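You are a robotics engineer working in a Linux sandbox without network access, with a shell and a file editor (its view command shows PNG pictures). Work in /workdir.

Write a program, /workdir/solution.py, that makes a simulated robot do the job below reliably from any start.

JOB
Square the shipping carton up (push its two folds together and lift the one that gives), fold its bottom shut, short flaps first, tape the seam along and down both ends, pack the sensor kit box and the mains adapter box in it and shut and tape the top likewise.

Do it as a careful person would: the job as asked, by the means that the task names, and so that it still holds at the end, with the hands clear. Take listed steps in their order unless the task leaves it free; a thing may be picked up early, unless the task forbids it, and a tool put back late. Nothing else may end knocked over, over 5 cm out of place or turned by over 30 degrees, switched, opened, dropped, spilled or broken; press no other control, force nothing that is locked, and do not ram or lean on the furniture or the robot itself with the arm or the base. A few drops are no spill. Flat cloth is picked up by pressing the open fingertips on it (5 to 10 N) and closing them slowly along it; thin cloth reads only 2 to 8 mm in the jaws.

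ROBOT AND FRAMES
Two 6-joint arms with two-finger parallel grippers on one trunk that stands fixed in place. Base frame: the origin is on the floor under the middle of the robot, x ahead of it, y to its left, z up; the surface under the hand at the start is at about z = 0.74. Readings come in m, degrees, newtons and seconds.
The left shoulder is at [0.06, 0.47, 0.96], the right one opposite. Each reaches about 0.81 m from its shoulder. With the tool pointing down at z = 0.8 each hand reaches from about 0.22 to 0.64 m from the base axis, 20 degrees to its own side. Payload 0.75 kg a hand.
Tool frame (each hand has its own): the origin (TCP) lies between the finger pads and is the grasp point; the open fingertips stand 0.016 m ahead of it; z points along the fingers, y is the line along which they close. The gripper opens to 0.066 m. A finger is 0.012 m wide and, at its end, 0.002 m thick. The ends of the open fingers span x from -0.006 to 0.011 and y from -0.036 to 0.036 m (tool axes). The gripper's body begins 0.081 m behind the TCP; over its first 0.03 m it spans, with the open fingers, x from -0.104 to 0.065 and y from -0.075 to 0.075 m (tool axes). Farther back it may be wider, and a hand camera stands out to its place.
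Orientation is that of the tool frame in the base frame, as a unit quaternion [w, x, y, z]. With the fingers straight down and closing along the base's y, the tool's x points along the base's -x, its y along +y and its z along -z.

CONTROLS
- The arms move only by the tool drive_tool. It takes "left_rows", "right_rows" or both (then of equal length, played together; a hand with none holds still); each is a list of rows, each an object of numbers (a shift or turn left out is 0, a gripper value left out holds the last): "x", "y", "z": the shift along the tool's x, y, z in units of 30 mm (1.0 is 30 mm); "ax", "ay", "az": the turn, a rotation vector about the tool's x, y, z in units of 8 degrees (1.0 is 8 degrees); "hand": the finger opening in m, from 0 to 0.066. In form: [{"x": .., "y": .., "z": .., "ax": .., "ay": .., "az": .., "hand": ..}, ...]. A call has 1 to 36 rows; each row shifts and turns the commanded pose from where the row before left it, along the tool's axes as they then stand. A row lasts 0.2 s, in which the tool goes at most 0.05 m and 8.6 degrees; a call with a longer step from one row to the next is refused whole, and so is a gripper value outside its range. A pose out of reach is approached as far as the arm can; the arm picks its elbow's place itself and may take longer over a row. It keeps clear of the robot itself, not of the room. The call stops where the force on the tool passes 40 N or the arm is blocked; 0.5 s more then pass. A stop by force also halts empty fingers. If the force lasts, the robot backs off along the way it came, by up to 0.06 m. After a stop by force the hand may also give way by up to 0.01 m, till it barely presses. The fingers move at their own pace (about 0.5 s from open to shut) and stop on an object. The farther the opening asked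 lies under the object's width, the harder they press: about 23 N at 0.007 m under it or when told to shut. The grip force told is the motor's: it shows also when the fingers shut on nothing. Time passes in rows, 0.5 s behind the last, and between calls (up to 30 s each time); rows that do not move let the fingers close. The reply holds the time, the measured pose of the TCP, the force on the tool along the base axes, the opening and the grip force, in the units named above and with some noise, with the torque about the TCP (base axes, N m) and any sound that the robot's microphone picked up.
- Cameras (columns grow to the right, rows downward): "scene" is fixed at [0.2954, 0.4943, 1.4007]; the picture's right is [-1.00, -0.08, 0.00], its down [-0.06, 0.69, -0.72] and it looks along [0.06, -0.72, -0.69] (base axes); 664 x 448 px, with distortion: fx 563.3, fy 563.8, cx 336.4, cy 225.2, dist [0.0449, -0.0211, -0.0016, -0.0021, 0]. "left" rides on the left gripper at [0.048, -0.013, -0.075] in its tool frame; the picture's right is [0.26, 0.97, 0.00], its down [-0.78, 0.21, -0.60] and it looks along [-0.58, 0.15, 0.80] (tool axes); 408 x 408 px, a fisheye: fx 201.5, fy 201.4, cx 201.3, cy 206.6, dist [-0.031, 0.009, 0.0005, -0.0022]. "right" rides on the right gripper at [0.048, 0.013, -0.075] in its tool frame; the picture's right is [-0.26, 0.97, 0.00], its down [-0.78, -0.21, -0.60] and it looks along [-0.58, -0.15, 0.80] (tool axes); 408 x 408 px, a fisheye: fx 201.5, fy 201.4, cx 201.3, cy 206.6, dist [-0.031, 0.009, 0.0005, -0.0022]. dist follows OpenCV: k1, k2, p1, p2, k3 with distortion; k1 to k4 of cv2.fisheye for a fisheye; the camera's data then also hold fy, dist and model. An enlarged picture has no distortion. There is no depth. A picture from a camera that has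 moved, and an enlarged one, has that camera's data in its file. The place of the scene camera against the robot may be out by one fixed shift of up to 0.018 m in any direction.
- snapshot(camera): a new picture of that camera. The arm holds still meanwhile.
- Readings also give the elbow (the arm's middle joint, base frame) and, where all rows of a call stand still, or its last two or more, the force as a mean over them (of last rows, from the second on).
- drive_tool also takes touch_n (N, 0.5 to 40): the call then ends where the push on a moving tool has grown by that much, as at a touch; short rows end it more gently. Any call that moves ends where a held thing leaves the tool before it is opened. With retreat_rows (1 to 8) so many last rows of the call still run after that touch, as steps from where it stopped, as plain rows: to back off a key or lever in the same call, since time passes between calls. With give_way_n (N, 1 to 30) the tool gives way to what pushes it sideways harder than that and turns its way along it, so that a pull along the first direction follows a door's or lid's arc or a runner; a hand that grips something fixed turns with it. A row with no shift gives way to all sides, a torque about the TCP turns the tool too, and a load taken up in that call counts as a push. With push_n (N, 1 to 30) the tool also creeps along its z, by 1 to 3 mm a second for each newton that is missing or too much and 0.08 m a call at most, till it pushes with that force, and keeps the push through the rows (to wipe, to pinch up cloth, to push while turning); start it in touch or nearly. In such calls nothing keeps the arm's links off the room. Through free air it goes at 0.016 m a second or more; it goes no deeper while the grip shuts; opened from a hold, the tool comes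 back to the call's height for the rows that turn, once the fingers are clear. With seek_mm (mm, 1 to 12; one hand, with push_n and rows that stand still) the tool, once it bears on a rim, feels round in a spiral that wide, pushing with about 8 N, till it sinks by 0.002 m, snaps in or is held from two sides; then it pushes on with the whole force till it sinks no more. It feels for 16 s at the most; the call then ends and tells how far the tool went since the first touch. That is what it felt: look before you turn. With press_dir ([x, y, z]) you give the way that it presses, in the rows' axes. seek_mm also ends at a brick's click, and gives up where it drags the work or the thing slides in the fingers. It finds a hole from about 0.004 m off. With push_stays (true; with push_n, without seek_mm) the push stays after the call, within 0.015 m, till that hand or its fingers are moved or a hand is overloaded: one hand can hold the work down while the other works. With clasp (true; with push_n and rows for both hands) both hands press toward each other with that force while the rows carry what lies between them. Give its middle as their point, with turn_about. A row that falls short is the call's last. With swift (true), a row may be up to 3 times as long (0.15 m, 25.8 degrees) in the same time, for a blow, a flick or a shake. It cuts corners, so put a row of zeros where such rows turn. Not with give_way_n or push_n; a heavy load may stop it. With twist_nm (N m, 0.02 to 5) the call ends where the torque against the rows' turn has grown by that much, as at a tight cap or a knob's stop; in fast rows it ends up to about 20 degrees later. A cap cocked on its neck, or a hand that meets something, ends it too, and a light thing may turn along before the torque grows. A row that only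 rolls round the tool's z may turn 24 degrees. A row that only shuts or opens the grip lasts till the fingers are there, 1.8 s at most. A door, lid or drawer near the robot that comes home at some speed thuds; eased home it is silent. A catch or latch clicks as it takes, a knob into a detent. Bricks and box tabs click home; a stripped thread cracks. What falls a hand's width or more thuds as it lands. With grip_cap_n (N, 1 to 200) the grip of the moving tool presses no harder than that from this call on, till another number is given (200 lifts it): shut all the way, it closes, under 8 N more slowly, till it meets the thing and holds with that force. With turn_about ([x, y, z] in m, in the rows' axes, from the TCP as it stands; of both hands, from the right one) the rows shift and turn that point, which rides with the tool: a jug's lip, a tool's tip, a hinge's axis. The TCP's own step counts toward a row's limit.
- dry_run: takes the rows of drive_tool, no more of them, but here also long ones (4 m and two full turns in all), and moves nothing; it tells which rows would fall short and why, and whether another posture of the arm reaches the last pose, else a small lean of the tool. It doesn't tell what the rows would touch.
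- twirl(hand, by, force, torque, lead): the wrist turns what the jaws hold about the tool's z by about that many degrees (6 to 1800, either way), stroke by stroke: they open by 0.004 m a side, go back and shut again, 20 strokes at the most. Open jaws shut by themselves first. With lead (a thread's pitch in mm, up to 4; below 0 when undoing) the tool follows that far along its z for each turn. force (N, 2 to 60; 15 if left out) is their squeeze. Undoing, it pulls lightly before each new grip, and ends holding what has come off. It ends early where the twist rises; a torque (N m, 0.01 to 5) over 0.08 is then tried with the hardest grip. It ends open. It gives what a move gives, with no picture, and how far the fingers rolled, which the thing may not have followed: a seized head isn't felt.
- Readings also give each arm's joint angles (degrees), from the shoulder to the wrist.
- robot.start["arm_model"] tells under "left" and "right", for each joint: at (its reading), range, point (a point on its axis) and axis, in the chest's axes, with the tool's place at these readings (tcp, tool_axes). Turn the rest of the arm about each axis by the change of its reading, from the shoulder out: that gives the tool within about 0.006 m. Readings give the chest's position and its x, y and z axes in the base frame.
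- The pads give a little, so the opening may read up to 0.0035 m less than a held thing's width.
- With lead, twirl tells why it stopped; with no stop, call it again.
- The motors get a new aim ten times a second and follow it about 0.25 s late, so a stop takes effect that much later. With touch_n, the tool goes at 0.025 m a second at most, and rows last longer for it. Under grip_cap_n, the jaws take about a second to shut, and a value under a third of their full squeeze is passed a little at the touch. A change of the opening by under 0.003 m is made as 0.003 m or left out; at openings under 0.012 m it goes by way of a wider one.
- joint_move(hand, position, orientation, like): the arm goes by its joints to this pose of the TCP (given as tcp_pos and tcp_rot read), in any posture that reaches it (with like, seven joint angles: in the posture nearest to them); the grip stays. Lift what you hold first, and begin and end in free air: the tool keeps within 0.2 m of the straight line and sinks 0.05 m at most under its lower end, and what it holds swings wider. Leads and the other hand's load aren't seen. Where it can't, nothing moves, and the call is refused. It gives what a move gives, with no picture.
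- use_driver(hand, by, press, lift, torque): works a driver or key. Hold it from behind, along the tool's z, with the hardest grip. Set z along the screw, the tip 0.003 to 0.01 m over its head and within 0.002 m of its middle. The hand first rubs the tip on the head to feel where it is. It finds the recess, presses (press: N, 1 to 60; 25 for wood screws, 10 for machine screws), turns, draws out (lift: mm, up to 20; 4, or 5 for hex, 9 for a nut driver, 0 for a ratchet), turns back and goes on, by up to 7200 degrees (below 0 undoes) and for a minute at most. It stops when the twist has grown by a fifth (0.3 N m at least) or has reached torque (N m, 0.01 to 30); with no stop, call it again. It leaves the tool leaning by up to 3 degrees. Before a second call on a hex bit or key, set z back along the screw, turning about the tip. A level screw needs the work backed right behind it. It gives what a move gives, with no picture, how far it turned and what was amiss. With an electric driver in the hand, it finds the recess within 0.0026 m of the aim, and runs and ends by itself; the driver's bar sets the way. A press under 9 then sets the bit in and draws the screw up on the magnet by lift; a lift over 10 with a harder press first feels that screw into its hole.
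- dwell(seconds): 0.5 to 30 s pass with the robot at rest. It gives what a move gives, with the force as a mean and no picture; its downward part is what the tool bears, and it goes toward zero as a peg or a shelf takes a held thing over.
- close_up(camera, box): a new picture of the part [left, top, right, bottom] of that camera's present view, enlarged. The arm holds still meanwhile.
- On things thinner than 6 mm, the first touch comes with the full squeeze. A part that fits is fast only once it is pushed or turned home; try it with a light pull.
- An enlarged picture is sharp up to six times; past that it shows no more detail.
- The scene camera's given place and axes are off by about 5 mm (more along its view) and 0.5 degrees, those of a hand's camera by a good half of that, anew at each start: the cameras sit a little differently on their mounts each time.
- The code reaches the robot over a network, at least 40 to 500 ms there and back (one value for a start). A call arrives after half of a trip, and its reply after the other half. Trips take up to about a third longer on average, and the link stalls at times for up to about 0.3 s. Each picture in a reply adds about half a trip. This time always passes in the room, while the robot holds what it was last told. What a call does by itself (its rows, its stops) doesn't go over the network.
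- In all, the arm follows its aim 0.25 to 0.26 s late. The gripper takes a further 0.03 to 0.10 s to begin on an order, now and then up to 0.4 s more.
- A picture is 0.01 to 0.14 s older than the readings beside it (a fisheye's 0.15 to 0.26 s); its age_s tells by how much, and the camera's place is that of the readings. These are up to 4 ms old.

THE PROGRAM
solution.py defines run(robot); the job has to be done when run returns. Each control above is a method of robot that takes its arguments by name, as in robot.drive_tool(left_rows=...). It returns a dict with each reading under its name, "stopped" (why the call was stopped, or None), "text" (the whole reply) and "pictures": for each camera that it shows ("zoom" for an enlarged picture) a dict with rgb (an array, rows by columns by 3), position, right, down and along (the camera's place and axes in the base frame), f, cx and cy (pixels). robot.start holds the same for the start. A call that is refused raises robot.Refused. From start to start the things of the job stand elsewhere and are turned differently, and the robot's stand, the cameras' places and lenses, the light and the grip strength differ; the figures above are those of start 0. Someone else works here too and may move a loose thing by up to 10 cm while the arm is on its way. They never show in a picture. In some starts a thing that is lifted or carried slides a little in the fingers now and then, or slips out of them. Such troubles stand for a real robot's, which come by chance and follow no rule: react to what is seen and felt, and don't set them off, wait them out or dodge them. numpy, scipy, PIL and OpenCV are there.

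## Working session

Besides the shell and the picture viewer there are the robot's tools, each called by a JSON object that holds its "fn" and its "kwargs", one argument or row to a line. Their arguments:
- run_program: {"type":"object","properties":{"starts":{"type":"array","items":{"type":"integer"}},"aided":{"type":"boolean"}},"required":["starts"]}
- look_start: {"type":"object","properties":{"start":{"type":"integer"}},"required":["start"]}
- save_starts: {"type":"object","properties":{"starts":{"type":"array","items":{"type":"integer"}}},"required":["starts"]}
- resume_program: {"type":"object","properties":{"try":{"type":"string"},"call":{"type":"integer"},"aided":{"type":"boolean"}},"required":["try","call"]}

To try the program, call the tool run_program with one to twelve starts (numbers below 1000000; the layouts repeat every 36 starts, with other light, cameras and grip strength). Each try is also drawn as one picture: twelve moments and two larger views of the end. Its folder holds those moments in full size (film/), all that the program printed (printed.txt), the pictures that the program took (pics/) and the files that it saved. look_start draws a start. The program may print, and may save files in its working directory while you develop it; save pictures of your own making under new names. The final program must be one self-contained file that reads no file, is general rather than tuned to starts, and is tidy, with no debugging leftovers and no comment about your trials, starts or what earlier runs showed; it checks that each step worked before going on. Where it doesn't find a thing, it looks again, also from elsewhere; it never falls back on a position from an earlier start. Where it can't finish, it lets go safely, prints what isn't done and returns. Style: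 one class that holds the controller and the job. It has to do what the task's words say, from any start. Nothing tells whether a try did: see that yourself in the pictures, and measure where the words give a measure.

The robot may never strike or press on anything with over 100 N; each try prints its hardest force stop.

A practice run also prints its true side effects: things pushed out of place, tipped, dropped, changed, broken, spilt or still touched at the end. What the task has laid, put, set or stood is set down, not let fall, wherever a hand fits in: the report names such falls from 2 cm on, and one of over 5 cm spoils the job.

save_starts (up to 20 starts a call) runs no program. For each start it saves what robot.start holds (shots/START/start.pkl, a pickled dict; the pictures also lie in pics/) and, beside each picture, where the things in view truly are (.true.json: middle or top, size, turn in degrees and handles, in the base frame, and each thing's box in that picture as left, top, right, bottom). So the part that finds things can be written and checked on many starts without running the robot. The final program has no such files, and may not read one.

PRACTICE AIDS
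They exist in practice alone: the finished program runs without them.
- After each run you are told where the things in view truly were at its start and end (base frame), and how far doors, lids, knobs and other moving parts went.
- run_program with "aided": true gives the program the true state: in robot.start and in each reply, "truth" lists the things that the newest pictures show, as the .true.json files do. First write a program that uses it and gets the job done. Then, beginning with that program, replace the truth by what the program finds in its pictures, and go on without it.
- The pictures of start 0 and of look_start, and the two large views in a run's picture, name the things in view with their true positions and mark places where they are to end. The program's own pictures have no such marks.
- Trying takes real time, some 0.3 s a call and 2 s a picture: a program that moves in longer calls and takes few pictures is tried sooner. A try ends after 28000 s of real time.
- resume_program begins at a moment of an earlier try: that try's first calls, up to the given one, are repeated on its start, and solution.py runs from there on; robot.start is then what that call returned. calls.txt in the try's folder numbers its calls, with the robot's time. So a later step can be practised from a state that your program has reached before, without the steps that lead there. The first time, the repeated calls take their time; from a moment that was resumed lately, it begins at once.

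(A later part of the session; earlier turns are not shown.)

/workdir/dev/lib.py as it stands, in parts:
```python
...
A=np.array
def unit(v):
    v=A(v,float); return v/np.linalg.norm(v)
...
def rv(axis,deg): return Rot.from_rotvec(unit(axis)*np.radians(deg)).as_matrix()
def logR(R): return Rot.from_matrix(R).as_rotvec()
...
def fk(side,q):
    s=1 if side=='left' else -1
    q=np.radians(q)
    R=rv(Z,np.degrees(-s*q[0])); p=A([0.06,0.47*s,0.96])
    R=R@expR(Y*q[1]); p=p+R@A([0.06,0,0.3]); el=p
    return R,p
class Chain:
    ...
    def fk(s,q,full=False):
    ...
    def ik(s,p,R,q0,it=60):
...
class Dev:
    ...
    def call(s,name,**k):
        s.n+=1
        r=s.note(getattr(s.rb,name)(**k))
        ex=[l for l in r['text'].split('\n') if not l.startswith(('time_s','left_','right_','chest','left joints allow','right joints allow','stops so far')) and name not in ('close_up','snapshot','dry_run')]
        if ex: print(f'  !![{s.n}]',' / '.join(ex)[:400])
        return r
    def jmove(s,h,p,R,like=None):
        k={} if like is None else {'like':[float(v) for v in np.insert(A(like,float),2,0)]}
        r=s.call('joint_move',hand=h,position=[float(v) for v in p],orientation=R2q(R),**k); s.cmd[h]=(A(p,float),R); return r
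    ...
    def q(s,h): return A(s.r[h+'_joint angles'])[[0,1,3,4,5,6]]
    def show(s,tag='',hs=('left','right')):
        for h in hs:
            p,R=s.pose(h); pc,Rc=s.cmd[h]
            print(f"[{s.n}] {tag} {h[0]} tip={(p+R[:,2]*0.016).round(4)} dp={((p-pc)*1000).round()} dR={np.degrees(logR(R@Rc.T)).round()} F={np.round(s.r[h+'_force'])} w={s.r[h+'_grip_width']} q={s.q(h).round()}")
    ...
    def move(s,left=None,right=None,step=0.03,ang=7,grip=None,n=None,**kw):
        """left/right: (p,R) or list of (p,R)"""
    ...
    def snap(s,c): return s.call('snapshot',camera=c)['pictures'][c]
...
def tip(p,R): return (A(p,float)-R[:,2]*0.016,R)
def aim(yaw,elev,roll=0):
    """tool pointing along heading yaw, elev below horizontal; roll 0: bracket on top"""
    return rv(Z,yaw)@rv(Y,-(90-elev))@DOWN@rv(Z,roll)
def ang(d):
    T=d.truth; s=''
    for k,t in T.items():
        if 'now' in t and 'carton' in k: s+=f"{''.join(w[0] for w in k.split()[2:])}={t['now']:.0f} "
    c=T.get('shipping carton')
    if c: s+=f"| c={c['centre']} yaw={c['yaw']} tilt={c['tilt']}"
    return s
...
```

```bash
cd /workdir; tail -2 runs/020*/calls.txt; cat >> dev/lib.py <<'E'
def goto2(d,tg,step=0.035,ang=7.5,**kw):
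    """tg: {hand:(p,R,qseed)} joint-space lines, both together"""
    Q={}
    for h,(p,R,seed) in tg.items():
        ch=d.ch[h]; q0,_=ch.ik(*d.cmd[h],d.q(h)); q,e=ch.ik(A(p,float),R,q0 if seed is None else seed,it=150)
        if e>1e-3: print('IK miss',h,e,q)
        Q[h]=(q0,q)
    m=1
    for h,(a,b) in Q.items():
        n=int(np.abs(b-a).max()/4)+2
        P=[d.ch[h].fk(a+(b-a)*t) for t in np.linspace(0,1,n+1)]
        L=n*max(max(np.linalg.norm(P[i+1][0]-P[i][0])/step,np.degrees(np.linalg.norm(logR(P[i+1][1]@P[i][1].T)))/ang,np.abs(b-a).max()/n/8) for i in range(n))
        m=max(m,int(L*1.05)+1)
    return d.move(**{h:[d.ch[h].fk(a+(b-a)*t) for t in np.linspace(0,1,m+1)[1:]] for h,(a,b) in Q.items()},step=0.049,ang=8.5,**kw)
def resync(d):
    a={h+'_rows':[{}] for h in ('left','right')}
    d.call('drive_tool',**a)
E
cat > solution.py <<'E'
import sys; sys.path.insert(0,'/workdir/dev')
from lib import *
def run(robot):
    d=Dev(robot)
    d.cmd['left']=tip([0.425,0.037,0.735],aim(-90,52,90))
    t=np.radians(55); d.cmd['right']=tip([0.455,-0.158-0.16*np.cos(t),0.742+0.16*np.sin(t)],aim(90,80))
    d.snap('scene')
    p,R=d.cmd['right']; d.move(right=(p+[0,-0.05,0.04],R)); d.show('off',['right']); print(ang(d))
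    p,R=d.cmd['left']; d.move(left=[(p+[0,0.03,0.02],R),(p+[0,0.08,0.14],R)]); print(ang(d))
    c=A([0.46,-0.064]); z=0.845
    def hands(c,z,gap,roll,el=0):
        return dict(left=tip([c[0],c[1]+gap,z],aim(-90,el,roll)),right=tip([c[0],c[1]-gap,z],aim(90,el,-roll)))
    H=hands(c,0.88,0.2,90)
    goto2(d,{'left':(*H['left'],[29,47,103,-64,-76,-63]),'right':(*H['right'],[15,44,112,-76,-84,-67])},grip={'left':0.05,'right':0.05}); d.show('pre'); d.snap('scene'); print(ang(d))
    d.move(**hands(c,0.86,0.16,90),step=0.01); d.show('in'); print(ang(d))
    d.move(**hands(c,0.85,0.12,90),step=0.01); d.show('in'); print(ang(d))
    d.move(**hands(c,0.85,0.092,90),step=0.005); d.show('clasp'); print(ang(d)); d.snap('scene'); d.snap('left')
    d.move(**hands(c,0.93,0.092,90),step=0.01); d.show('lift'); print(ang(d))
    d.move(**hands(c,0.93,0.092,0),ang=5); d.show('roll'); d.snap('scene'); print(ang(d))
E
```

```text
29 74.9 s drive_tool
30 78.9 s dwell
```

{"fn": "resume_program", "kwargs": {
  "try": "020_start9",
  "call": 30,
  "aided": true
}}

```text
start 9: the program ran to its end; ended at 106 s after 13 calls; force stops 0; side effects: pk carton right is still touched; pk carton back is still touched; pk carton left is still touched; picture: runs/021_start9/film.png
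truly, at the start (base frame, m): sensor kit box middle [0.631, 0.087, 0.76], turned 86.0 degrees; shipping carton inside top [0.406, -0.058, 0.818], turned -90.0 degrees; mains adapter box middle [0.5, 0.184, 0.76], turned 149.0 degrees; shipping carton back bottom flap middle [0.36, -0.208, 0.751], turned to 0.0 degrees (shut 90.0, open 0.0); shipping carton left bottom flap middle [0.366, -0.028, 0.748], turned to 0.0 degrees (shut 90.0, open 0.0); shipping carton front bottom flap middle [0.361, -0.058, 0.742], turned to 0.0 degrees (shut 90.0, open 0.0); blue patch lead middle [0.363, 0.322, 0.743]; shipping carton right bottom flap middle [0.364, -0.238, 0.744], turned to -0.0 degrees (shut 90.0, open 0.0); shipping carton back wall middle [0.449, -0.209, 0.751], turned to 178.0 degrees (shut 90.0, open 0.0); shipping carton left wall middle [0.45, -0.029, 0.748], turned to 2.0 degrees (shut 90.0, open 0.0); blue patch plug middle [0.472, 0.298, 0.746], turned -90.0 degrees; shipping carton right wall middle [0.449, -0.239, 0.744], turned to 2.0 degrees (shut 90.0, open 0.0); blue patch plug middle [0.472, 0.346, 0.746], turned -90.0 degrees; shipping carton left top flap middle [0.535, -0.029, 0.748], turned to 0.0 degrees (shut 90.0, open 0.0); shipping carton back top flap middle [0.538, -0.209, 0.751], turned to 0.0 degrees (shut 90.0, open 0.0); shipping carton front top flap middle [0.539, -0.059, 0.742], turned to 0.0 degrees (shut 90.0, open 0.0)
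truly, at the end (base frame, m): shipping carton middle [0.371, -0.021, 0.926], turned -102.0 degrees; sensor kit box middle [0.646, 0.088, 0.76], turned 95.0 degrees; shipping carton inside top [0.446, -0.034, 0.971], turned -102.0 degrees; shipping carton left wall middle [0.466, 0.059, 0.922], turned to 82.9 degrees (shut 90.0, open 0.0); shipping carton right wall middle [0.423, -0.15, 0.932], turned to 82.9 degrees (shut 90.0, open 0.0); shipping carton left top flap middle [0.466, 0.055, 0.837], turned to 0.0 degrees (shut 90.0, open 0.0); shipping carton right top flap middle [0.423, -0.154, 0.848], turned to 0.4 degrees (shut 90.0, open 0.0); shipping carton left bottom flap middle [0.466, 0.063, 1.007], turned to 0.0 degrees (shut 90.0, open 0.0); shipping carton right bottom flap middle [0.422, -0.145, 1.017], turned to -0.0 degrees (shut 90.0, open 0.0); shipping carton back wall middle [0.517, -0.069, 0.928], turned to 97.1 degrees (shut 90.0, open 0.0); shipping carton back top flap middle [0.517, -0.074, 0.84], turned to 0.0 degrees (shut 90.0, open 0.0); shipping carton back bottom flap middle [0.517, -0.065, 1.017], turned to 0.0 degrees (shut 90.0, open 0.0); shipping carton front top flap middle [0.372, -0.026, 0.837], turned to 0.8 degrees (shut 90.0, open 0.0); shipping carton front bottom flap middle [0.372, -0.017, 1.015], turned to 0.9 degrees (shut 90.0, open 0.0); red tape gun middle [0.526, -0.412, 0.769], turned -12.0 degrees; blue patch lead middle [0.363, 0.322, 0.743]
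truly, parts that move: shipping carton back bottom flap turns from 90 (shut) to 0 (open) degrees: 0 at the start, 0 to 0 on the way, 0 at the end; shipping carton left bottom flap turns from 90 (shut) to 0 (open) degrees: 0 at the start, 0 to 0 on the way, 0 at the end; shipping carton front bottom flap turns from 90 (shut) to 0 (open) degrees: 0 at the start, 0 to 1.3 on the way, 0.9 at the end; shipping carton right bottom flap turns from 90 (shut) to 0 (open) degrees: -0 at the start, -0 to -0 on the way, -0 at the end; shipping carton back wall turns from 90 (shut) to 0 (open) degrees: 178 at the start, 45 to 178 on the way, 97.1 at the end; shipping carton left wall turns from 90 (shut) to 0 (open) degrees: 2 at the start, 2 to 135 on the way, 82.9 at the end; shipping carton right wall turns from 90 (shut) to 0 (open) degrees: 2 at the start, 2 to 135 on the way, 82.9 at the end; shipping carton left top flap turns from 90 (shut) to 0 (open) degrees: 0 at the start, 0 to 0 on the way, 0 at the end
  11.  66. -74.]
lw=61 rw=61 bw=119 lbf=0 rtf=-0 rbf=-0 ltf=0 btf=0 bbf=0 fbf=1 ftf=1 | c=[0.463, -0.064, 0.742] yaw=-95.0 tilt=0
lw=61 rw=61 bw=119 lbf=0 rtf=-0 rbf=-0 ltf=0 btf=0 bbf=0 fbf=1 ftf=1 | c=[0.463, -0.064, 0.742] yaw=-95.0 tilt=0
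[4] pre l tip=[0.4595 0.132  0.8839] dp=[-0. -4.  4.] dR=[-0. -0. -0.] F=[ 0. -0.  2.] w=0.05 q=[ 17.  44. 102. -76. -81. -58.]
[4] pre r tip=[ 0.4546 -0.2393  0.8866] dp=[-5. 25.  6.] dR=[ 1. -1.  2.] F=[2. 1. 1.] w=0.05 q=[  2.  43. 107. -89. -90. -60.]
lw=62 rw=62 bw=118 lbf=0 rtf=0 rbf=-0 ltf=0 btf=0 bbf=0 fbf=1 ftf=1 | c=[0.462, -0.064, 0.742] yaw=-95.0 tilt=0
[6] in l tip=[0.4587 0.096  0.8625] dp=[-1.  0.  2.] dR=[-0.  0.  0.] F=[-5.  2.  3.] w=0.05 q=[ 22.  49.  98. -71. -79. -58.]
[6] in r tip=[ 0.4508 -0.2044  0.8658] dp=[-9. 20.  6.] dR=[1. 0. 1.] F=[-4. -2.  3.] w=0.0502 q=[  7.  46. 106. -84. -88. -62.]
lw=71 rw=71 bw=109 lbf=0 rtf=0 rbf=-0 ltf=0 btf=0 bbf=0 fbf=1 ftf=1 | c=[0.462, -0.062, 0.742] yaw=-95.0 tilt=0
[7] in l tip=[0.4658 0.0602 0.8597] dp=[ 6.  4. 10.] dR=[-1. -1.  1.] F=[-5.  5.  9.] w=0.05 q=[ 26.  52.  93. -68. -76. -58.]
[7] in r tip=[ 0.4565 -0.168   0.8642] dp=[-3. 16. 14.] dR=[ 2. -1.  1.] F=[-4. -4.  9.] w=0.0509 q=[ 12.  48. 103. -79. -86. -62.]
lw=70 rw=70 bw=110 lbf=0 rtf=0 rbf=-0 ltf=0 btf=0 bbf=0 fbf=1 ftf=1 | c=[0.465, -0.023, 0.742] yaw=-94.0 tilt=0
[8] clasp l tip=[0.4885 0.0554 0.8592] dp=[27. 27.  9.] dR=[-1. -0.  4.] F=[-10.  19.  14.] w=0.0502 q=[ 26.  53.  89. -66. -73. -56.]
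[8] clasp r tip=[ 0.4723 -0.1637  0.8639] dp=[12. -8. 13.] dR=[ 2. -1. -2.] F=[ -8. -18.  11.] w=0.0509 q=[ 13.  48. 102. -76. -84. -61.]
lw=70 rw=70 bw=110 lbf=0 rtf=0 rbf=-0 ltf=0 btf=0 bbf=0 fbf=1 ftf=1 | c=[0.484, -0.021, 0.742] yaw=-96.0 tilt=0
[11] lift l tip=[0.4894 0.0556 0.9156] dp=[ 28.  28. -14.] dR=[1. 1. 4.] F=[ 7. 11. -6.] w=0.0502 q=[ 26.  44.  92. -68. -69. -49.]
[11] lift r tip=[ 0.4701 -0.1612  0.9243] dp=[ 9. -5. -6.] dR=[ 0.  0. -2.] F=[  4. -12.  -5.] w=0.0511 q=[ 13.  38. 105. -78. -81. -53.]
lw=72 rw=72 bw=108 lbf=0 rtf=0 rbf=-0 ltf=0 btf=0 bbf=0 fbf=1 ftf=1 | c=[0.483, -0.023, 0.799] yaw=-97.0 tilt=1
[12] roll l tip=[0.4908 0.0581 0.918 ] dp=[ 30.  30. -12.] dR=[1. 1. 4.] F=[ 6. 11. -5.] w=0.0496 q=[ 25.  44.  92. -68. -69.  41.]
[12] roll r tip=[ 0.4669 -0.1603  0.9247] dp=[ 7. -4. -5.] dR=[ 0.  0. -1.] F=[  1. -12.  -3.] w=0.0526 q=[ 13.  37. 105. -78. -81.  37.]
lw=83 rw=83 bw=97 lbf=0 rtf=0 rbf=-0 ltf=0 btf=0 bbf=0 fbf=1 ftf=1 | c=[0.371, -0.021, 0.926] yaw=-102.0 tilt=89
```

```bash
cd /workdir; tail -1 runs/021*/calls.txt; cat >> dev/lib.py <<'E'
_oldinit=Dev.__init__; _oldmove=Dev.move
def _init(s,robot,src=None):
    _oldinit(s,robot); s.log={}
    if src:
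        import glob
        L=pickle.load(open(glob.glob(f'/workdir/runs/{src}*/**/cmd.pkl',recursive=True)[0],'rb'))
        t=max(k for k in L if k<=robot.start['time_s']+0.05); s.cmd=dict(L[t]); s.log={k:v for k,v in L.items() if k<=t}
def _move(s,*a,**k):
    r=_oldmove(s,*a,**k); s.log[r['time_s']]=dict(s.cmd); pickle.dump(s.log,open('cmd.pkl','wb')); return r
Dev.__init__=_init; Dev.move=_move
def where(d):
    T=d.truth; W={k:A(T[f'shipping carton {k} wall']['centre']) for k in ('left','right','back')}
    return W
E
cat > solution.py <<'E'
import sys; sys.path.insert(0,'/workdir/dev')
from lib import *
def run(robot):
    d=Dev(robot)
    def hands(c,z,gap,roll,el=0):
        return dict(left=tip([c[0],c[1]+gap,z],aim(-90,el,roll)),right=tip([c[0],c[1]-gap,z],aim(90,el,-roll)))
    c=A([0.46,-0.064])
    d.cmd=hands(c,0.93,0.092,0); d.snap('scene')
    c=A([0.40,-0.07])
    d.move(**hands(c,0.89,0.092,0),step=0.01); d.show('down'); print(ang(d))
    d.move(**hands(c,0.85,0.092,0),step=0.005); d.show('down'); print(ang(d))
    d.move(**hands(c,0.855,0.19,0),step=0.008); d.show('open'); print(ang(d))
    d.call('dwell',seconds=5); print(ang(d))
    H=hands(c+[0,0.02],0.98,0.21,0,30); d.move(**H,grip={'left':0,'right':0})
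    for h in H: d.jmove(h,*H[h],like=d.q(h))
    d.move(**H); d.show('sync'); d.snap('scene'); print(ang(d)); print(where(d))
E
```

```text
43 105.9 s snapshot
```

{"fn": "resume_program", "kwargs": {
  "try": "021_start9",
  "call": 43,
  "aided": true
}}

```text
start 9: the program ran to its end; ended at 128 s after 10 calls; force stops 0; side effects: none; picture: runs/022_start9/film.png
truly, at the start (base frame, m): sensor kit box middle [0.631, 0.087, 0.76], turned 86.0 degrees; shipping carton inside top [0.406, -0.058, 0.818], turned -90.0 degrees; mains adapter box middle [0.5, 0.184, 0.76], turned 149.0 degrees; shipping carton back bottom flap middle [0.36, -0.208, 0.751], turned to 0.0 degrees (shut 90.0, open 0.0); shipping carton left bottom flap middle [0.366, -0.028, 0.748], turned to 0.0 degrees (shut 90.0, open 0.0); shipping carton front bottom flap middle [0.361, -0.058, 0.742], turned to 0.0 degrees (shut 90.0, open 0.0); blue patch lead middle [0.363, 0.322, 0.743]; shipping carton right bottom flap middle [0.364, -0.238, 0.744], turned to -0.0 degrees (shut 90.0, open 0.0); shipping carton back wall middle [0.449, -0.209, 0.751], turned to 178.0 degrees (shut 90.0, open 0.0); shipping carton left wall middle [0.45, -0.029, 0.748], turned to 2.0 degrees (shut 90.0, open 0.0); blue patch plug middle [0.472, 0.298, 0.746], turned -90.0 degrees; shipping carton right wall middle [0.449, -0.239, 0.744], turned to 2.0 degrees (shut 90.0, open 0.0); blue patch plug middle [0.472, 0.346, 0.746], turned -90.0 degrees; shipping carton left top flap middle [0.535, -0.029, 0.748], turned to 0.0 degrees (shut 90.0, open 0.0); shipping carton back top flap middle [0.538, -0.209, 0.751], turned to 0.0 degrees (shut 90.0, open 0.0); shipping carton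 front top flap middle [0.539, -0.059, 0.742], turned to 0.0 degrees (shut 90.0, open 0.0)
truly, at the end (base frame, m): shipping carton middle [0.29, -0.042, 0.866], turned -101.0 degrees; sensor kit box middle [0.646, 0.088, 0.76], turned 95.0 degrees; shipping carton inside top [0.365, -0.057, 0.911], turned -101.0 degrees; mains adapter box middle [0.523, 0.164, 0.76], turned 153.0 degrees; shipping carton right bottom flap middle [0.344, -0.161, 0.951], turned to -0.0 degrees (shut 90.0, open 0.0); shipping carton left bottom flap middle [0.386, 0.048, 0.951], turned to 0.0 degrees (shut 90.0, open 0.0); shipping carton left wall middle [0.386, 0.048, 0.866], turned to 90.6 degrees (shut 90.0, open 0.0); shipping carton right wall middle [0.344, -0.161, 0.866], turned to 90.6 degrees (shut 90.0, open 0.0); shipping carton back bottom flap middle [0.441, -0.071, 0.955], turned to 0.0 degrees (shut 90.0, open 0.0); shipping carton left top flap middle [0.386, 0.048, 0.782], turned to 0.0 degrees (shut 90.0, open 0.0); shipping carton back wall middle [0.441, -0.071, 0.866], turned to 89.4 degrees (shut 90.0, open 0.0); shipping carton right top flap middle [0.344, -0.161, 0.782], turned to 0.4 degrees (shut 90.0, open 0.0); shipping carton front bottom flap middle [0.29, -0.042, 0.955], turned to 0.9 degrees (shut 90.0, open 0.0); blue patch lead middle [0.363, 0.322, 0.743]; shipping carton back top flap middle [0.442, -0.071, 0.778], turned to -1.4 degrees (shut 90.0, open 0.0); blue patch plug middle [0.472, 0.346, 0.746], turned -90.0 degrees
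truly, parts that move: shipping carton back bottom flap turns from 90 (shut) to 0 (open) degrees: 0 at the start, 0 to 0 on the way, 0 at the end; shipping carton left bottom flap turns from 90 (shut) to 0 (open) degrees: 0 at the start, 0 to 0 on the way, 0 at the end; shipping carton front bottom flap turns from 90 (shut) to 0 (open) degrees: 0 at the start, 0 to 0.9 on the way, 0.9 at the end; shipping carton right bottom flap turns from 90 (shut) to 0 (open) degrees: -0 at the start, -0 to -0 on the way, -0 at the end; shipping carton back wall turns from 90 (shut) to 0 (open) degrees: 178 at the start, 87.5 to 178 on the way, 89.4 at the end; shipping carton left wall turns from 90 (shut) to 0 (open) degrees: 2 at the start, 2 to 92.5 on the way, 90.6 at the end; shipping carton right wall turns from 90 (shut) to 0 (open) degrees: 2 at the start, 2 to 92.5 on the way, 90.6 at the end; shipping carton left top flap turns from 90 (shut) to 0 (open) degrees: 0 at the start, 0 to 0 on the way, 0 at the end
[2] down l tip=[0.4429 0.055  0.8817] dp=[41. 33. -8.] dR=[1. 1. 6.] F=[ 9. 12. -3.] w=0.0492 q=[ 29.  44. 104. -60. -71.  29.]
[2] down r tip=[ 0.4012 -0.1588  0.8895] dp=[ 1.  3. -1.] dR=[ 0.  0. -0.] F=[  0. -13.  -2.] w=0.0538 q=[ 16.  37. 118. -76. -84.  24.]
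lw=90 rw=90 ltf=0 rtf=0 lbf=0 rbf=-0 bw=90 btf=0 bbf=0 ftf=1 fbf=1 | c=[0.312, -0.026, 0.889] yaw=-106.0 tilt=89
[3] down l tip=[0.4427 0.0533 0.8638] dp=[41. 31. 13.] dR=[-2.  1.  6.] F=[ 0. 20. 11.] w=0.0492 q=[ 29.  48. 102. -58. -74.  26.]
[3] down r tip=[ 0.3978 -0.1592  0.8592] dp=[-2.  3.  9.] dR=[1. 1. 0.] F=[ -9. -20.  10.] w=0.054 q=[ 16.  43. 117. -75. -86.  20.]
lw=92 rw=92 ltf=0 rtf=0 lbf=0 rbf=-0 bw=88 btf=1 bbf=0 ftf=-0 fbf=1 | c=[0.309, -0.03, 0.866] yaw=-107.0 tilt=90
[4] open l tip=[0.3993 0.115  0.8505] dp=[-1. -5. -4.] dR=[-0.  1. -0.] F=[ 3. -2. -5.] w=0.05 q=[ 22.  45. 113. -69. -82.  22.]
[4] open r tip=[ 0.3925 -0.2363  0.8544] dp=[-7. 24. -1.] dR=[1. 1. 2.] F=[ 4.  1. -4.] w=0.0502 q=[  3.  43. 119. -88. -90.  18.]
lw=91 rw=91 ltf=0 rtf=0 lbf=0 rbf=-0 bw=89 btf=-1 bbf=0 ftf=2 fbf=1 | c=[0.29, -0.042, 0.866] yaw=-101.0 tilt=90
lw=91 rw=91 ltf=0 rtf=0 lbf=0 rbf=-0 bw=89 btf=-1 bbf=0 ftf=2 fbf=1 | c=[0.29, -0.042, 0.866] yaw=-101.0 tilt=90
[9] sync l tip=[0.3967 0.1605 0.9696] dp=[ -3.   0. -10.] dR=[ 1.  1. -0.] F=[-1. -0. -1.] w=0.0 q=[  20.   10.  113. -109.  -59.   69.]
[9] sync r tip=[ 0.3954 -0.2593  0.9734] dp=[-4.  1. -7.] dR=[-0.  1.  0.] F=[-4. -0. -1.] w=0.0 q=[   4.    6.  118. -114.  -71.   62.]
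lw=91 rw=91 ltf=0 rtf=0 lbf=0 rbf=-0 bw=89 btf=-1 bbf=0 ftf=2 fbf=1 | c=[0.29, -0.042, 0.866] yaw=-101.0 tilt=90
{'left': array([0.386, 0.048, 0.866]), 'right': array([ 0.344, -0.161,  0.866]), 'back': array([ 0.441, -0.071,  0.866])}
```

```bash
cd /workdir; tail -1 runs/022*/calls.txt; ls runs/022*; cat > solution.py <<'E'
import sys; sys.path.insert(0,'/workdir/dev')
from lib import *
def run(robot):
    d=Dev(robot,'022'); d.snap('scene')
    c=A([0.365,-0.0565,0.9125]); u=rv(Z,-101)@X
    def P(phi,r=0.055,el=45,off=0):
        f=np.radians(phi); o={}
        for h,s in (('left',1),('right',-1)):
            n=s*u; o[h]=tip(c-n*0.107+r*(np.sin(f)*n+np.cos(f)*Z)+off*(-np.cos(f)*n+np.sin(f)*Z),aim(-90*s-11,el))
        return o
    def path(L): return {h:[o[h] for o in L] for h in L[0]}
    d.move(**P(0,off=0.025)); d.show('pre'); print(ang(d))
    cur=0
    for phi in (45,90,125):
        d.move(**path([P(a,el=45+max(0,a-90)*0.3) for a in np.linspace(cur,phi,6)]),step=0.012); d.show(f'phi{phi}'); print(ang(d))
        d.snap('scene')
        d.move(**path([P(a,off=0.02) for a in np.linspace(phi,max(0,phi-70),5)]),step=0.015); print('back',ang(d))
        d.call('dwell',seconds=3); print('rest',ang(d)); cur=max(0,phi-70)
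E
```

```text
53 127.7 s snapshot
calls.txt
cmd.pkl
film
film.png
pics
printed.txt
solution.py
```

{"fn": "resume_program", "kwargs": {
  "try": "022_start9",
  "call": 53,
  "aided": true
}}

```text
start 9: the program ran to its end; ended at 162 s after 14 calls; force stops 0; side effects: none; picture: runs/023_start9/film.png
truly, at the start (base frame, m): sensor kit box middle [0.631, 0.087, 0.76], turned 86.0 degrees; shipping carton inside top [0.406, -0.058, 0.818], turned -90.0 degrees; mains adapter box middle [0.5, 0.184, 0.76], turned 149.0 degrees; shipping carton back bottom flap middle [0.36, -0.208, 0.751], turned to 0.0 degrees (shut 90.0, open 0.0); shipping carton left bottom flap middle [0.366, -0.028, 0.748], turned to 0.0 degrees (shut 90.0, open 0.0); shipping carton front bottom flap middle [0.361, -0.058, 0.742], turned to 0.0 degrees (shut 90.0, open 0.0); blue patch lead middle [0.363, 0.322, 0.743]; shipping carton right bottom flap middle [0.364, -0.238, 0.744], turned to -0.0 degrees (shut 90.0, open 0.0); shipping carton back wall middle [0.449, -0.209, 0.751], turned to 178.0 degrees (shut 90.0, open 0.0); shipping carton left wall middle [0.45, -0.029, 0.748], turned to 2.0 degrees (shut 90.0, open 0.0); blue patch plug middle [0.472, 0.298, 0.746], turned -90.0 degrees; shipping carton right wall middle [0.449, -0.239, 0.744], turned to 2.0 degrees (shut 90.0, open 0.0); blue patch plug middle [0.472, 0.346, 0.746], turned -90.0 degrees; shipping carton left top flap middle [0.535, -0.029, 0.748], turned to 0.0 degrees (shut 90.0, open 0.0); shipping carton back top flap middle [0.538, -0.209, 0.751], turned to 0.0 degrees (shut 90.0, open 0.0); shipping carton front top flap middle [0.539, -0.059, 0.742], turned to 0.0 degrees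 (shut 90.0, open 0.0)
truly, at the end (base frame, m): shipping carton middle [0.296, -0.033, 0.866], turned -103.0 degrees; sensor kit box middle [0.646, 0.088, 0.76], turned 95.0 degrees; shipping carton inside top [0.371, -0.05, 0.911], turned -103.0 degrees; mains adapter box middle [0.523, 0.164, 0.76], turned 153.0 degrees; shipping carton left bottom flap middle [0.384, 0.016, 0.926], turned to 71.1 degrees (shut 90.0, open 0.0); shipping carton right bottom flap middle [0.356, -0.123, 0.925], turned to 71.5 degrees (shut 90.0, open 0.0); shipping carton left wall middle [0.394, 0.051, 0.866], turned to 87.4 degrees (shut 90.0, open 0.0); shipping carton right wall middle [0.346, -0.158, 0.866], turned to 87.4 degrees (shut 90.0, open 0.0); shipping carton back bottom flap middle [0.445, -0.074, 0.955], turned to -1.5 degrees (shut 90.0, open 0.0); shipping carton front bottom flap middle [0.295, -0.033, 0.955], turned to -1.4 degrees (shut 90.0, open 0.0); shipping carton back wall middle [0.444, -0.073, 0.866], turned to 92.6 degrees (shut 90.0, open 0.0); shipping carton left top flap middle [0.394, 0.051, 0.782], turned to 0.0 degrees (shut 90.0, open 0.0); shipping carton right top flap middle [0.346, -0.157, 0.782], turned to 0.4 degrees (shut 90.0, open 0.0); shipping carton back top flap middle [0.443, -0.073, 0.778], turned to 1.8 degrees (shut 90.0, open 0.0); shipping carton front top flap middle [0.296, -0.033, 0.778], turned to 0.6 degrees (shut 90.0, open 0.0); blue patch plug middle [0.472, 0.298, 0.746], turned -90.0 degrees
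truly, parts that move: shipping carton back bottom flap turns from 90 (shut) to 0 (open) degrees: 0 at the start, -1.5 to 0 on the way, -1.5 at the end; shipping carton left bottom flap turns from 90 (shut) to 0 (open) degrees: 0 at the start, 0 to 132.1 on the way, 71.1 at the end; shipping carton front bottom flap turns from 90 (shut) to 0 (open) degrees: 0 at the start, -1.5 to 0.9 on the way, -1.4 at the end; shipping carton right bottom flap turns from 90 (shut) to 0 (open) degrees: -0 at the start, -0 to 132.1 on the way, 71.5 at the end; shipping carton back wall turns from 90 (shut) to 0 (open) degrees: 178 at the start, 87.5 to 178 on the way, 92.6 at the end; shipping carton left wall turns from 90 (shut) to 0 (open) degrees: 2 at the start, 2 to 92.5 on the way, 87.4 at the end; shipping carton right wall turns from 90 (shut) to 0 (open) degrees: 2 at the start, 2 to 92.5 on the way, 87.4 at the end; shipping carton left top flap turns from 90 (shut) to 0 (open) degrees: 0 at the start, 0 to 0 on the way, 0 at the end
[2] pre l tip=[0.3873 0.0766 0.9573] dp=[ -3.   3. -10.] dR=[1. 1. 0.] F=[-4.  4.  0.] w=0.0 q=[  34.   19.   92. -131.  -59.   91.]
[2] pre r tip=[ 0.3389 -0.1875  0.9587] dp=[-1. -1. -9.] dR=[-0.  1.  0.] F=[ 5.  2. -2.] w=0.0 q=[  28.   -6.  126. -126.  -43.   94.]
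rbf=-0 lbf=0 lw=91 rw=91 bbf=0 ltf=0 bw=89 rtf=0 fbf=1 btf=-1 ftf=2 | c=[0.29, -0.042, 0.866] yaw=-101.0 tilt=90
[3] phi45 l tip=[0.3944 0.0284 0.9431] dp=[16. 18. -8.] dR=[1. 0. 2.] F=[-2. 10.  3.] w=0.0 q=[  39.   26.   85. -133.  -55.   97.]
[3] phi45 r tip=[ 0.3546 -0.1339  0.9433] dp=[  3. -10.  -8.] dR=[-1.  1. -1.] F=[-5. -8.  2.] w=0.0 q=[  36.    2.  120. -126.  -36.   99.]
rbf=40 lbf=36 lw=86 rw=86 bbf=0 ltf=0 bw=94 rtf=0 fbf=1 btf=-1 ftf=1 | c=[0.293, -0.031, 0.866] yaw=-101.0 tilt=90
back rbf=19 lbf=17 lw=82 rw=82 bbf=-2 ltf=0 bw=98 rtf=0 fbf=-1 btf=-1 ftf=2 | c=[0.285, -0.031, 0.866] yaw=-100.0 tilt=90
rest rbf=19 lbf=17 lw=82 rw=82 bbf=-2 ltf=0 bw=98 rtf=0 fbf=-1 btf=-1 ftf=2 | c=[0.285, -0.031, 0.866] yaw=-100.0 tilt=90
[7] phi90 l tip=[ 0.3729 -0.0072  0.9119] dp=[-2. -2. -1.] dR=[0. 0. 0.] F=[ 0. -1.  6.] w=0.0 q=[  44.   30.   85. -129.  -50.   94.]
[7] phi90 r tip=[ 0.3564 -0.1074  0.9138] dp=[1. 0. 1.] dR=[ 0.  0. -0.] F=[ 0. -0.  6.] w=0.0 q=[  38.    8.  119. -117.  -31.   90.]
rbf=98 lbf=98 lw=87 rw=87 bbf=-1 ltf=0 bw=93 rtf=0 fbf=-2 btf=3 ftf=-0 | c=[0.293, -0.033, 0.866] yaw=-102.0 tilt=90
back rbf=52 lbf=52 lw=87 rw=87 bbf=-1 ltf=0 bw=93 rtf=0 fbf=-1 btf=2 ftf=1 | c=[0.292, -0.032, 0.866] yaw=-102.0 tilt=90
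rest rbf=52 lbf=52 lw=87 rw=87 bbf=-1 ltf=0 bw=93 rtf=0 fbf=-1 btf=2 ftf=1 | c=[0.292, -0.032, 0.866] yaw=-102.0 tilt=90
[11] phi125 l tip=[0.3717 0.003  0.8787] dp=[-5. -1. -2.] dR=[-0.  0. -0.] F=[-4.  4.  5.] w=0.0 q=[  46.   32.   82. -143.  -51.  104.]
[11] phi125 r tip=[ 0.352  -0.1141  0.8838] dp=[-1.  3.  3.] dR=[ 1.  0. -0.] F=[-3.  0.  7.] w=0.0 q=[  41.   11.  116. -136.  -31.  109.]
rbf=132 lbf=132 lw=87 rw=87 bbf=-2 ltf=0 bw=93 rtf=0 fbf=-1 btf=4 ftf=0 | c=[0.296, -0.034, 0.866] yaw=-103.0 tilt=90
back rbf=72 lbf=71 lw=87 rw=87 bbf=-2 ltf=0 bw=93 rtf=0 fbf=-1 btf=2 ftf=1 | c=[0.296, -0.033, 0.866] yaw=-103.0 tilt=90
rest rbf=72 lbf=71 lw=87 rw=87 bbf=-2 ltf=0 bw=93 rtf=0 fbf=-1 btf=2 ftf=1 | c=[0.296, -0.033, 0.866] yaw=-103.0 tilt=90
```

```bash
cd /workdir; python3 - <<'E'
import cv2,glob,numpy as np
f=sorted(glob.glob('runs/023*/pics/*scene.png')); print(f)
ims=[cv2.resize(cv2.imread(x)[90:400,170:480],None,fx=1.6,fy=1.6,interpolation=cv2.INTER_CUBIC) for x in f[-3:]]
cv2.imwrite('tmp/m.png',np.hstack(ims))
E
```

```text
['runs/023_start9/pics/078_scene.png', 'runs/023_start9/pics/079_scene.png', 'runs/023_start9/pics/082_scene.png', 'runs/023_start9/pics/087_scene.png', 'runs/023_start9/pics/092_scene.png']
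```

View /workdir/tmp/m.png

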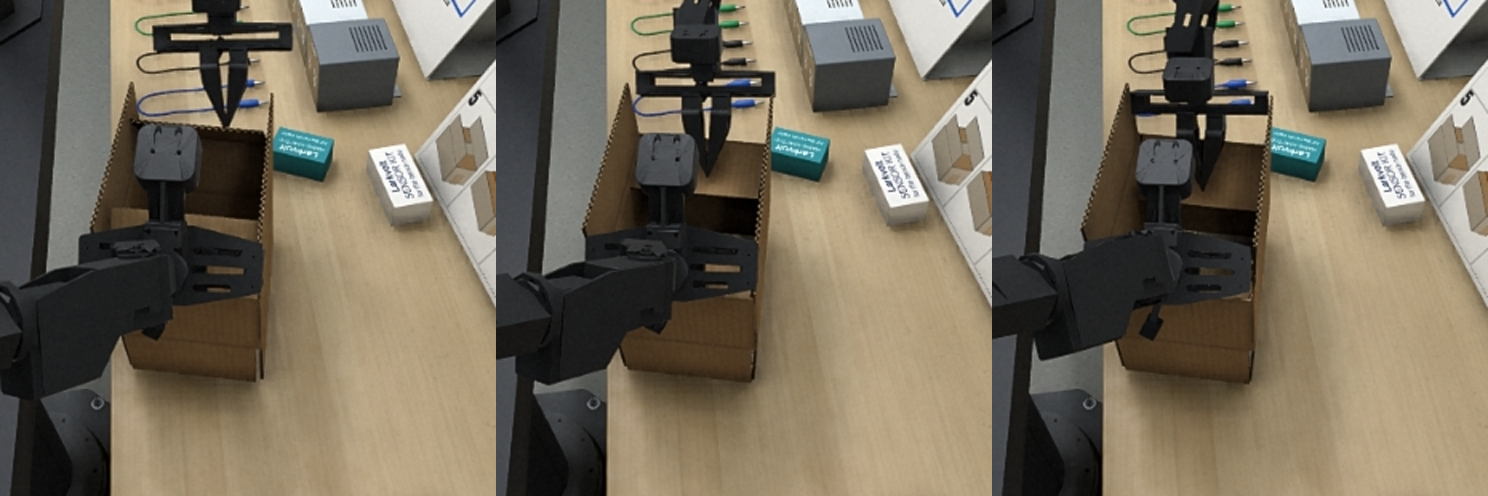

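```bash
cd /workdir; cat > tmp/k2.py <<'E'
import sys; sys.path.insert(0,'/workdir/dev')
from lib import *
m=pickle.load(open('/workdir/shots/0/start.pkl','rb'))['arm_model']; ch={h:Chain(m[h]) for h in m}
def gunpose(P,t,lam,beta=45,grip=0.196):
    l=np.radians(lam); u=-np.cos(l)*Z-np.sin(l)*t; v=-(np.cos(l)*t-np.sin(l)*Z); w=np.cross(u,v)
    G=np.column_stack([u,v,w]); return P-G@A([grip,-0.033,0.003]),G@aim(0,beta)
def prof(c,psi,zt,l0,l1,l2):
    t=rv(Z,psi)@X; c=A([c[0],c[1],zt]); a=c-t*0.12; b=c+t*0.12
    K=[(a-0.055*Z,l0),(a+0.0125*Z,(l0+l1)/2),(a+0.04*t+0.0125*Z,l1),(b+0.0125*Z,l1),(b-0.01*Z,l2),(b-0.055*Z,l2),(b-0.055*Z,30)]
    return [gunpose(P,t,l) for P,l in K]
S=A([0.06,-0.47,0.96])
for name,L in (('min',(-20,10,50)),('nat',(-45,30,85))):
  for c in ((0.38,0.0),(0.38,-0.06),(0.38,-0.12),(0.44,-0.06),(0.44,-0.12)):
    s=f'{name} {c}: '
    for psi in (110,125,140,155,170,185):
        worst=0; 
        for zt in (0.917,0.845):
            D=[np.linalg.norm(p-0.2*R[:,2]-S) for p,R in prof(c,psi,zt,*L)]; worst=max(worst,max(D))
        s+=f'{psi}:{worst:.2f} '
    print(s)
for psi in (140,160,180):
  for sd in ([10,10,100,0,-50,0],[10,10,100,0,50,0]):
    q=sd; print(psi)
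    for p,R in prof((0.38,-0.08),psi,0.917,-20,10,50):
        q,e=ch['right'].ik(p,R,q,200); print('  ',q.round(),round(e,3))
E
python3 tmp/k2.py
```

```text
min (0.38, 0.0): 110:0.78 125:0.71 140:0.62 155:0.59 170:0.66 185:0.73 
min (0.38, -0.06): 110:0.73 125:0.65 140:0.57 155:0.57 170:0.64 185:0.70 
min (0.38, -0.12): 110:0.67 125:0.59 140:0.51 155:0.56 170:0.62 185:0.67 
min (0.44, -0.06): 110:0.73 125:0.65 140:0.57 155:0.62 170:0.69 185:0.75 
min (0.44, -0.12): 110:0.68 125:0.60 140:0.54 155:0.61 170:0.67 185:0.73 
nat (0.38, 0.0): 110:0.86 125:0.77 140:0.67 155:0.65 170:0.73 185:0.81 
nat (0.38, -0.06): 110:0.80 125:0.71 140:0.62 155:0.63 170:0.71 185:0.78 
nat (0.38, -0.12): 110:0.74 125:0.65 140:0.56 155:0.62 170:0.70 185:0.76 
nat (0.44, -0.06): 110:0.80 125:0.71 140:0.61 155:0.69 170:0.77 185:0.84 
nat (0.44, -0.12): 110:0.74 125:0.65 140:0.60 155:0.68 170:0.76 185:0.82 
140
   [  15.   19.   82. -133.  -56.  -46.] 0.0
   [  24.    9.   78. -154.  -55.  -31.] 0.0
   [  42.    2.   86. -175.  -46.  -11.] 0.031
   [  73.    7.   75. -175.  -60.   24.] 0.146
   [  99.   27.   48. -175.  -94.   16.] 0.335
   [  99.   29.   53. -175.  -90.   22.] 0.334
   [  88.   18.   68. -175.  -73.   31.] 0.258
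140
   [ 15.  19.  82.  47.  56. 134.] 0.0
   [ 24.   9.  78.  26.  55. 149.] 0.0
   [ 42.   2.  86.  -2.  46. 169.] 0.0
   [ 72.   7.  79. -28.  56. 175.] 0.109
   [ 95.  34.  61. -63.  81. 175.] 0.128
   [ 95.  35.  67. -65.  77. 175.] 0.152
   [ 86.  20.  80. -52.  62. 175.] 0.162
160
   [  18.   44.   40. -134.  -80.  -45.] 0.0
   [  24.   28.   50. -145.  -74.  -45.] 0.0
   [  37.    9.   78. -159.  -52.  -44.] 0.0
   [  66.   -4.   93. -175.  -46.   -5.] 0.048
   [ 105.    4.   83. -175.  -75.   20.] 0.321
   [ 105.    7.   87. -175.  -72.   27.] 0.328
   [  87.   -0.   97. -175.  -50.   24.] 0.221
160
   [ 18.  44.  40.  46.  80. 135.] 0.0
   [ 24.  28.  49.  35.  74. 135.] 0.0
   [ 37.   9.  78.  21.  52. 136.] 0.0
   [ 66.  -4.  93.  -6.  45. 175.] 0.0
   [ 99.   9. 101. -69.  61. 175.] 0.153
   [ 99.  12. 105. -73.  59. 175.] 0.183
   [ 85.   1. 106. -52.  42. 175.] 0.133
180
   [  23.   65.    2. -134. -102.  -44.] 0.068
   [  27.   55.    2. -140.  -99.  -46.] 0.034
   [  39.   70.    2. -152. -105.    5.] 0.316
   [  63.   70.    2. -170. -105.   15.] 0.35
   [ 105.   70.    2. -175. -105.   10.] 0.415
   [ 109.   70.    2. -175. -105.   13.] 0.416
   [  87.   70.    2. -175. -105.    7.] 0.342
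180
   [ 23.  65.   2.  46. 102. 136.] 0.068
   [ 27.  55.   2.  40.  99. 134.] 0.034
   [ 36.  70.   2.  43. 126. 175.] 0.312
   [ 38.  70.   2.  89. 111. 175.] 0.317
   [ 52.  70.   2.  89. 114. 175.] 0.462
   [ 52.  70.   2.  89. 113. 175.] 0.467
   [ 45.  70.   2.  89. 110. 175.] 0.393
```

```bash
cd /workdir; cat > tmp/k2.py <<'E'
import sys; sys.path.insert(0,'/workdir/dev')
from lib import *
m=pickle.load(open('/workdir/shots/0/start.pkl','rb'))['arm_model']; ch={h:Chain(m[h]) for h in m}
def gunpose(P,t,lam,beta=60,grip=0.196):
    l=np.radians(lam); u=-np.cos(l)*Z-np.sin(l)*t; v=-(np.cos(l)*t-np.sin(l)*Z); w=np.cross(u,v)
    G=np.column_stack([u,v,w]); return P-G@A([grip,-0.033,0.003]),G@aim(0,beta,180)
def prof(c,psi,zt,l0,l1,l2,beta=60):
    t=rv(Z,psi)@X; c=A([c[0],c[1],zt]); a=c-t*0.12; b=c+t*0.12
    K=[(a-0.055*Z,l0),(a+0.0125*Z,(l0+l1)/2),(a+0.04*t+0.0125*Z,l1),(b+0.0125*Z,l1),(b-0.01*Z,l2),(b-0.055*Z,l2),(b-0.055*Z,30)]
    return [gunpose(P,t,l,beta) for P,l in K]
S=A([0.06,-0.47,0.96])
if __name__=='__main__':
 for beta in (60,90):
  for name,L in (('min',(-20,10,50)),('nat',(-45,30,85))):
   for c in ((0.38,0.0),(0.38,-0.06),(0.38,-0.12),(0.44,-0.06)):
    s=f'{beta} {name} {c}: '
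    for psi in (110,125,140,155,170,185):
        worst=0; 
        for zt in (0.917,0.845):
            D=[np.linalg.norm(p-0.2*R[:,2]-S) for p,R in prof(c,psi,zt,*L,beta)]; worst=max(worst,max(D))
        s+=f'{psi}:{worst:.2f} '
    print(s)
 for beta,psi in ((60,140),(60,160),(90,140),(90,160)):
    q=[10,10,100,0,50,0]; print(beta,psi)
    for p,R in prof((0.38,-0.08),psi,0.917,-30,10,60,beta):
        q,e=ch['right'].ik(p,R,q,200); print('  ',q.round(),round(e,3))
E
python3 tmp/k2.py
```

```text
60 min (0.38, 0.0): 110:0.74 125:0.66 140:0.57 155:0.55 170:0.62 185:0.69 
60 min (0.38, -0.06): 110:0.68 125:0.60 140:0.52 155:0.53 170:0.60 185:0.66 
60 min (0.38, -0.12): 110:0.62 125:0.54 140:0.46 155:0.51 170:0.58 185:0.64 
60 min (0.44, -0.06): 110:0.69 125:0.60 140:0.52 155:0.58 170:0.65 185:0.72 
60 nat (0.38, 0.0): 110:0.81 125:0.72 140:0.62 155:0.60 170:0.69 185:0.77 
60 nat (0.38, -0.06): 110:0.75 125:0.66 140:0.57 155:0.58 170:0.67 185:0.74 
60 nat (0.38, -0.12): 110:0.69 125:0.60 140:0.51 155:0.58 170:0.66 185:0.72 
60 nat (0.44, -0.06): 110:0.75 125:0.66 140:0.56 155:0.64 170:0.73 185:0.80 
90 min (0.38, 0.0): 110:0.65 125:0.57 140:0.49 155:0.48 170:0.56 185:0.63 
90 min (0.38, -0.06): 110:0.59 125:0.51 140:0.43 155:0.46 170:0.54 185:0.61 
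90 min (0.38, -0.12): 110:0.53 125:0.45 140:0.37 155:0.45 170:0.52 185:0.59 
90 min (0.44, -0.06): 110:0.60 125:0.52 140:0.44 155:0.52 170:0.59 185:0.66 
90 nat (0.38, 0.0): 110:0.71 125:0.62 140:0.54 155:0.52 170:0.61 185:0.69 
90 nat (0.38, -0.06): 110:0.65 125:0.57 140:0.48 155:0.51 170:0.59 185:0.66 
90 nat (0.38, -0.12): 110:0.59 125:0.51 140:0.42 155:0.50 170:0.58 185:0.65 
90 nat (0.44, -0.06): 110:0.65 125:0.57 140:0.48 155:0.57 170:0.65 185:0.72 
60 140
   [  9.  22.  91.  74.  52. -66.] 0.0
   [ 19.   6.  91.  52.  41. -53.] 0.0
   [ 41.  -3. 100.   8.  23. -21.] 0.0
   [ 73.   1.  95. -46.  36.  44.] 0.0
   [ 98.  33.  76. -81.  71.  42.] 0.0
   [ 98.  36.  79. -83.  70.  49.] 0.0
   [ 86.  14.  95. -73.  48.  60.] 0.0
60 160
   [ 13.  46.  49.  65.  72. -53.] 0.0
   [ 19.  25.  63.  55.  62. -59.] 0.0
   [ 33.   5.  91.  47.  38. -68.] 0.0
   [ 65.  -9. 107.  -1.  22. -10.] 0.0
   [102.  10. 113. -94.  56.  56.] 0.0
   [ 102.   15.  116. -100.   57.   66.] 0.0
   [ 83.  -3. 118. -83.  26.  62.] 0.0
90 140
   [  12.   22.  110.  130.   54. -116.] 0.0
   [  20.    6.  111.  127.   40. -125.] 0.0
   [  37.   -2.  119.  152.   29. -165.] 0.0
   [  73.   -3.  118.  175.   21. -175.] 0.127
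   [  92.   23.  103.   57.  -53. -102.] 0.0
   [ 92.  29. 104.  53. -57. -96.] 0.0
   [ 82.  14. 115.  45. -49. -64.] 0.0
90 160
   [ 14.  39.  79. 108.  60. -93.] 0.0
   [  18.   22.   87.  105.   54. -104.] 0.0
   [  29.    7.  107.  115.   47. -134.] 0.0
   [  61.   -8.  125.  160.   29. -173.] 0.0
   [  96.   -4.  129.  175.   16. -175.] 0.253
   [  96.    2.  133.  175.   25. -175.] 0.257
   [  75.   -0.  133.  175.   40. -175.] 0.117
```

```bash
cd /workdir; tail -1 runs/023*/calls.txt; cat >> dev/lib.py <<'E'
def path(L): return {h:[o[h] for o in L] for h in L[0]}
def box(d):
    W=where(d); c=(W['left']+W['right'])/2; u=unit((W['right']-W['left'])*[1,1,0]); return c,np.degrees(np.arctan2(u[1],u[0]))
def fl(d):
    T=d.truth; g=lambda k:T.get('shipping carton '+k,{}).get('now',-99)
    c,y=box(d)
    return f"wall {g('left wall'):.0f} bot L{g('left bottom flap'):.0f} R{g('right bottom flap'):.0f} F{g('front bottom flap'):.0f} B{g('back bottom flap'):.0f} top L{g('left top flap'):.0f} R{g('right top flap'):.0f} F{g('front top flap'):.0f} B{g('back top flap'):.0f} c={c.round(3)} yaw={y:.0f}"
E
cat > solution.py <<'E'
import sys; sys.path.insert(0,'/workdir/dev')
from lib import *
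def run(robot):
    d=Dev(robot,'023'); d.snap('scene'); c,yaw=box(d)
    def H(c,yaw,gap,z,el=30):
        u=rv(Z,yaw)@X
        return dict(left=tip(A([c[0],c[1],z])-u*gap,aim(yaw,el)),right=tip(A([c[0],c[1],z])+u*gap,aim(yaw+180,el)))
    d.move(**path([H(c,yaw,0.15,0.99,35),H(c,yaw,0.14,0.875)]),grip={'left':0.06,'right':0.06})
    d.move(**H(c,yaw,0.102,0.875),step=0.008); d.show('clasp'); print(fl(d))
    c2=A([0.385,-0.075,0])
    d.move(**path([H(c+(c2-c)*t,yaw+(-40-yaw)*t,0.102,0.885+0.01*np.sin(t*3.14),30+10*t) for t in np.linspace(0,1,12)]),step=0.015); d.show('turned'); print(fl(d))
    d.move(**H(c2,-40,0.135,0.88,45),step=0.01); d.move(**H(c2,-40,0.135,1.02,40),grip={'left':0,'right':0}); d.snap('scene'); print(fl(d))
    c,yaw=box(d); n=rv(Z,yaw+90)@X; c=A([c[0],c[1],0.9165])
    def P(phi,r=0.055,el=40,off=0):
        f=np.radians(phi); o={}
        for h,s,yw in (('left',-1,-105),('right',1,60)):
            m=s*n; o[h]=tip(c-m*0.077+r*(np.sin(f)*m+np.cos(f)*Z)+off*(-np.cos(f)*m+np.sin(f)*Z)+0.005*Z,aim(yw,el))
        return o
    d.move(**path([P(0,0.11,off=0.04),P(0,off=0.025)])); d.show('pre'); d.snap('scene')
    for phi in (0,10,20,30,45,60):
        d.move(**P(phi),step=0.006); d.show(f'phi{phi}'); print(fl(d))
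    d.snap('scene')
E
```

```text
67 161.9 s dwell
```

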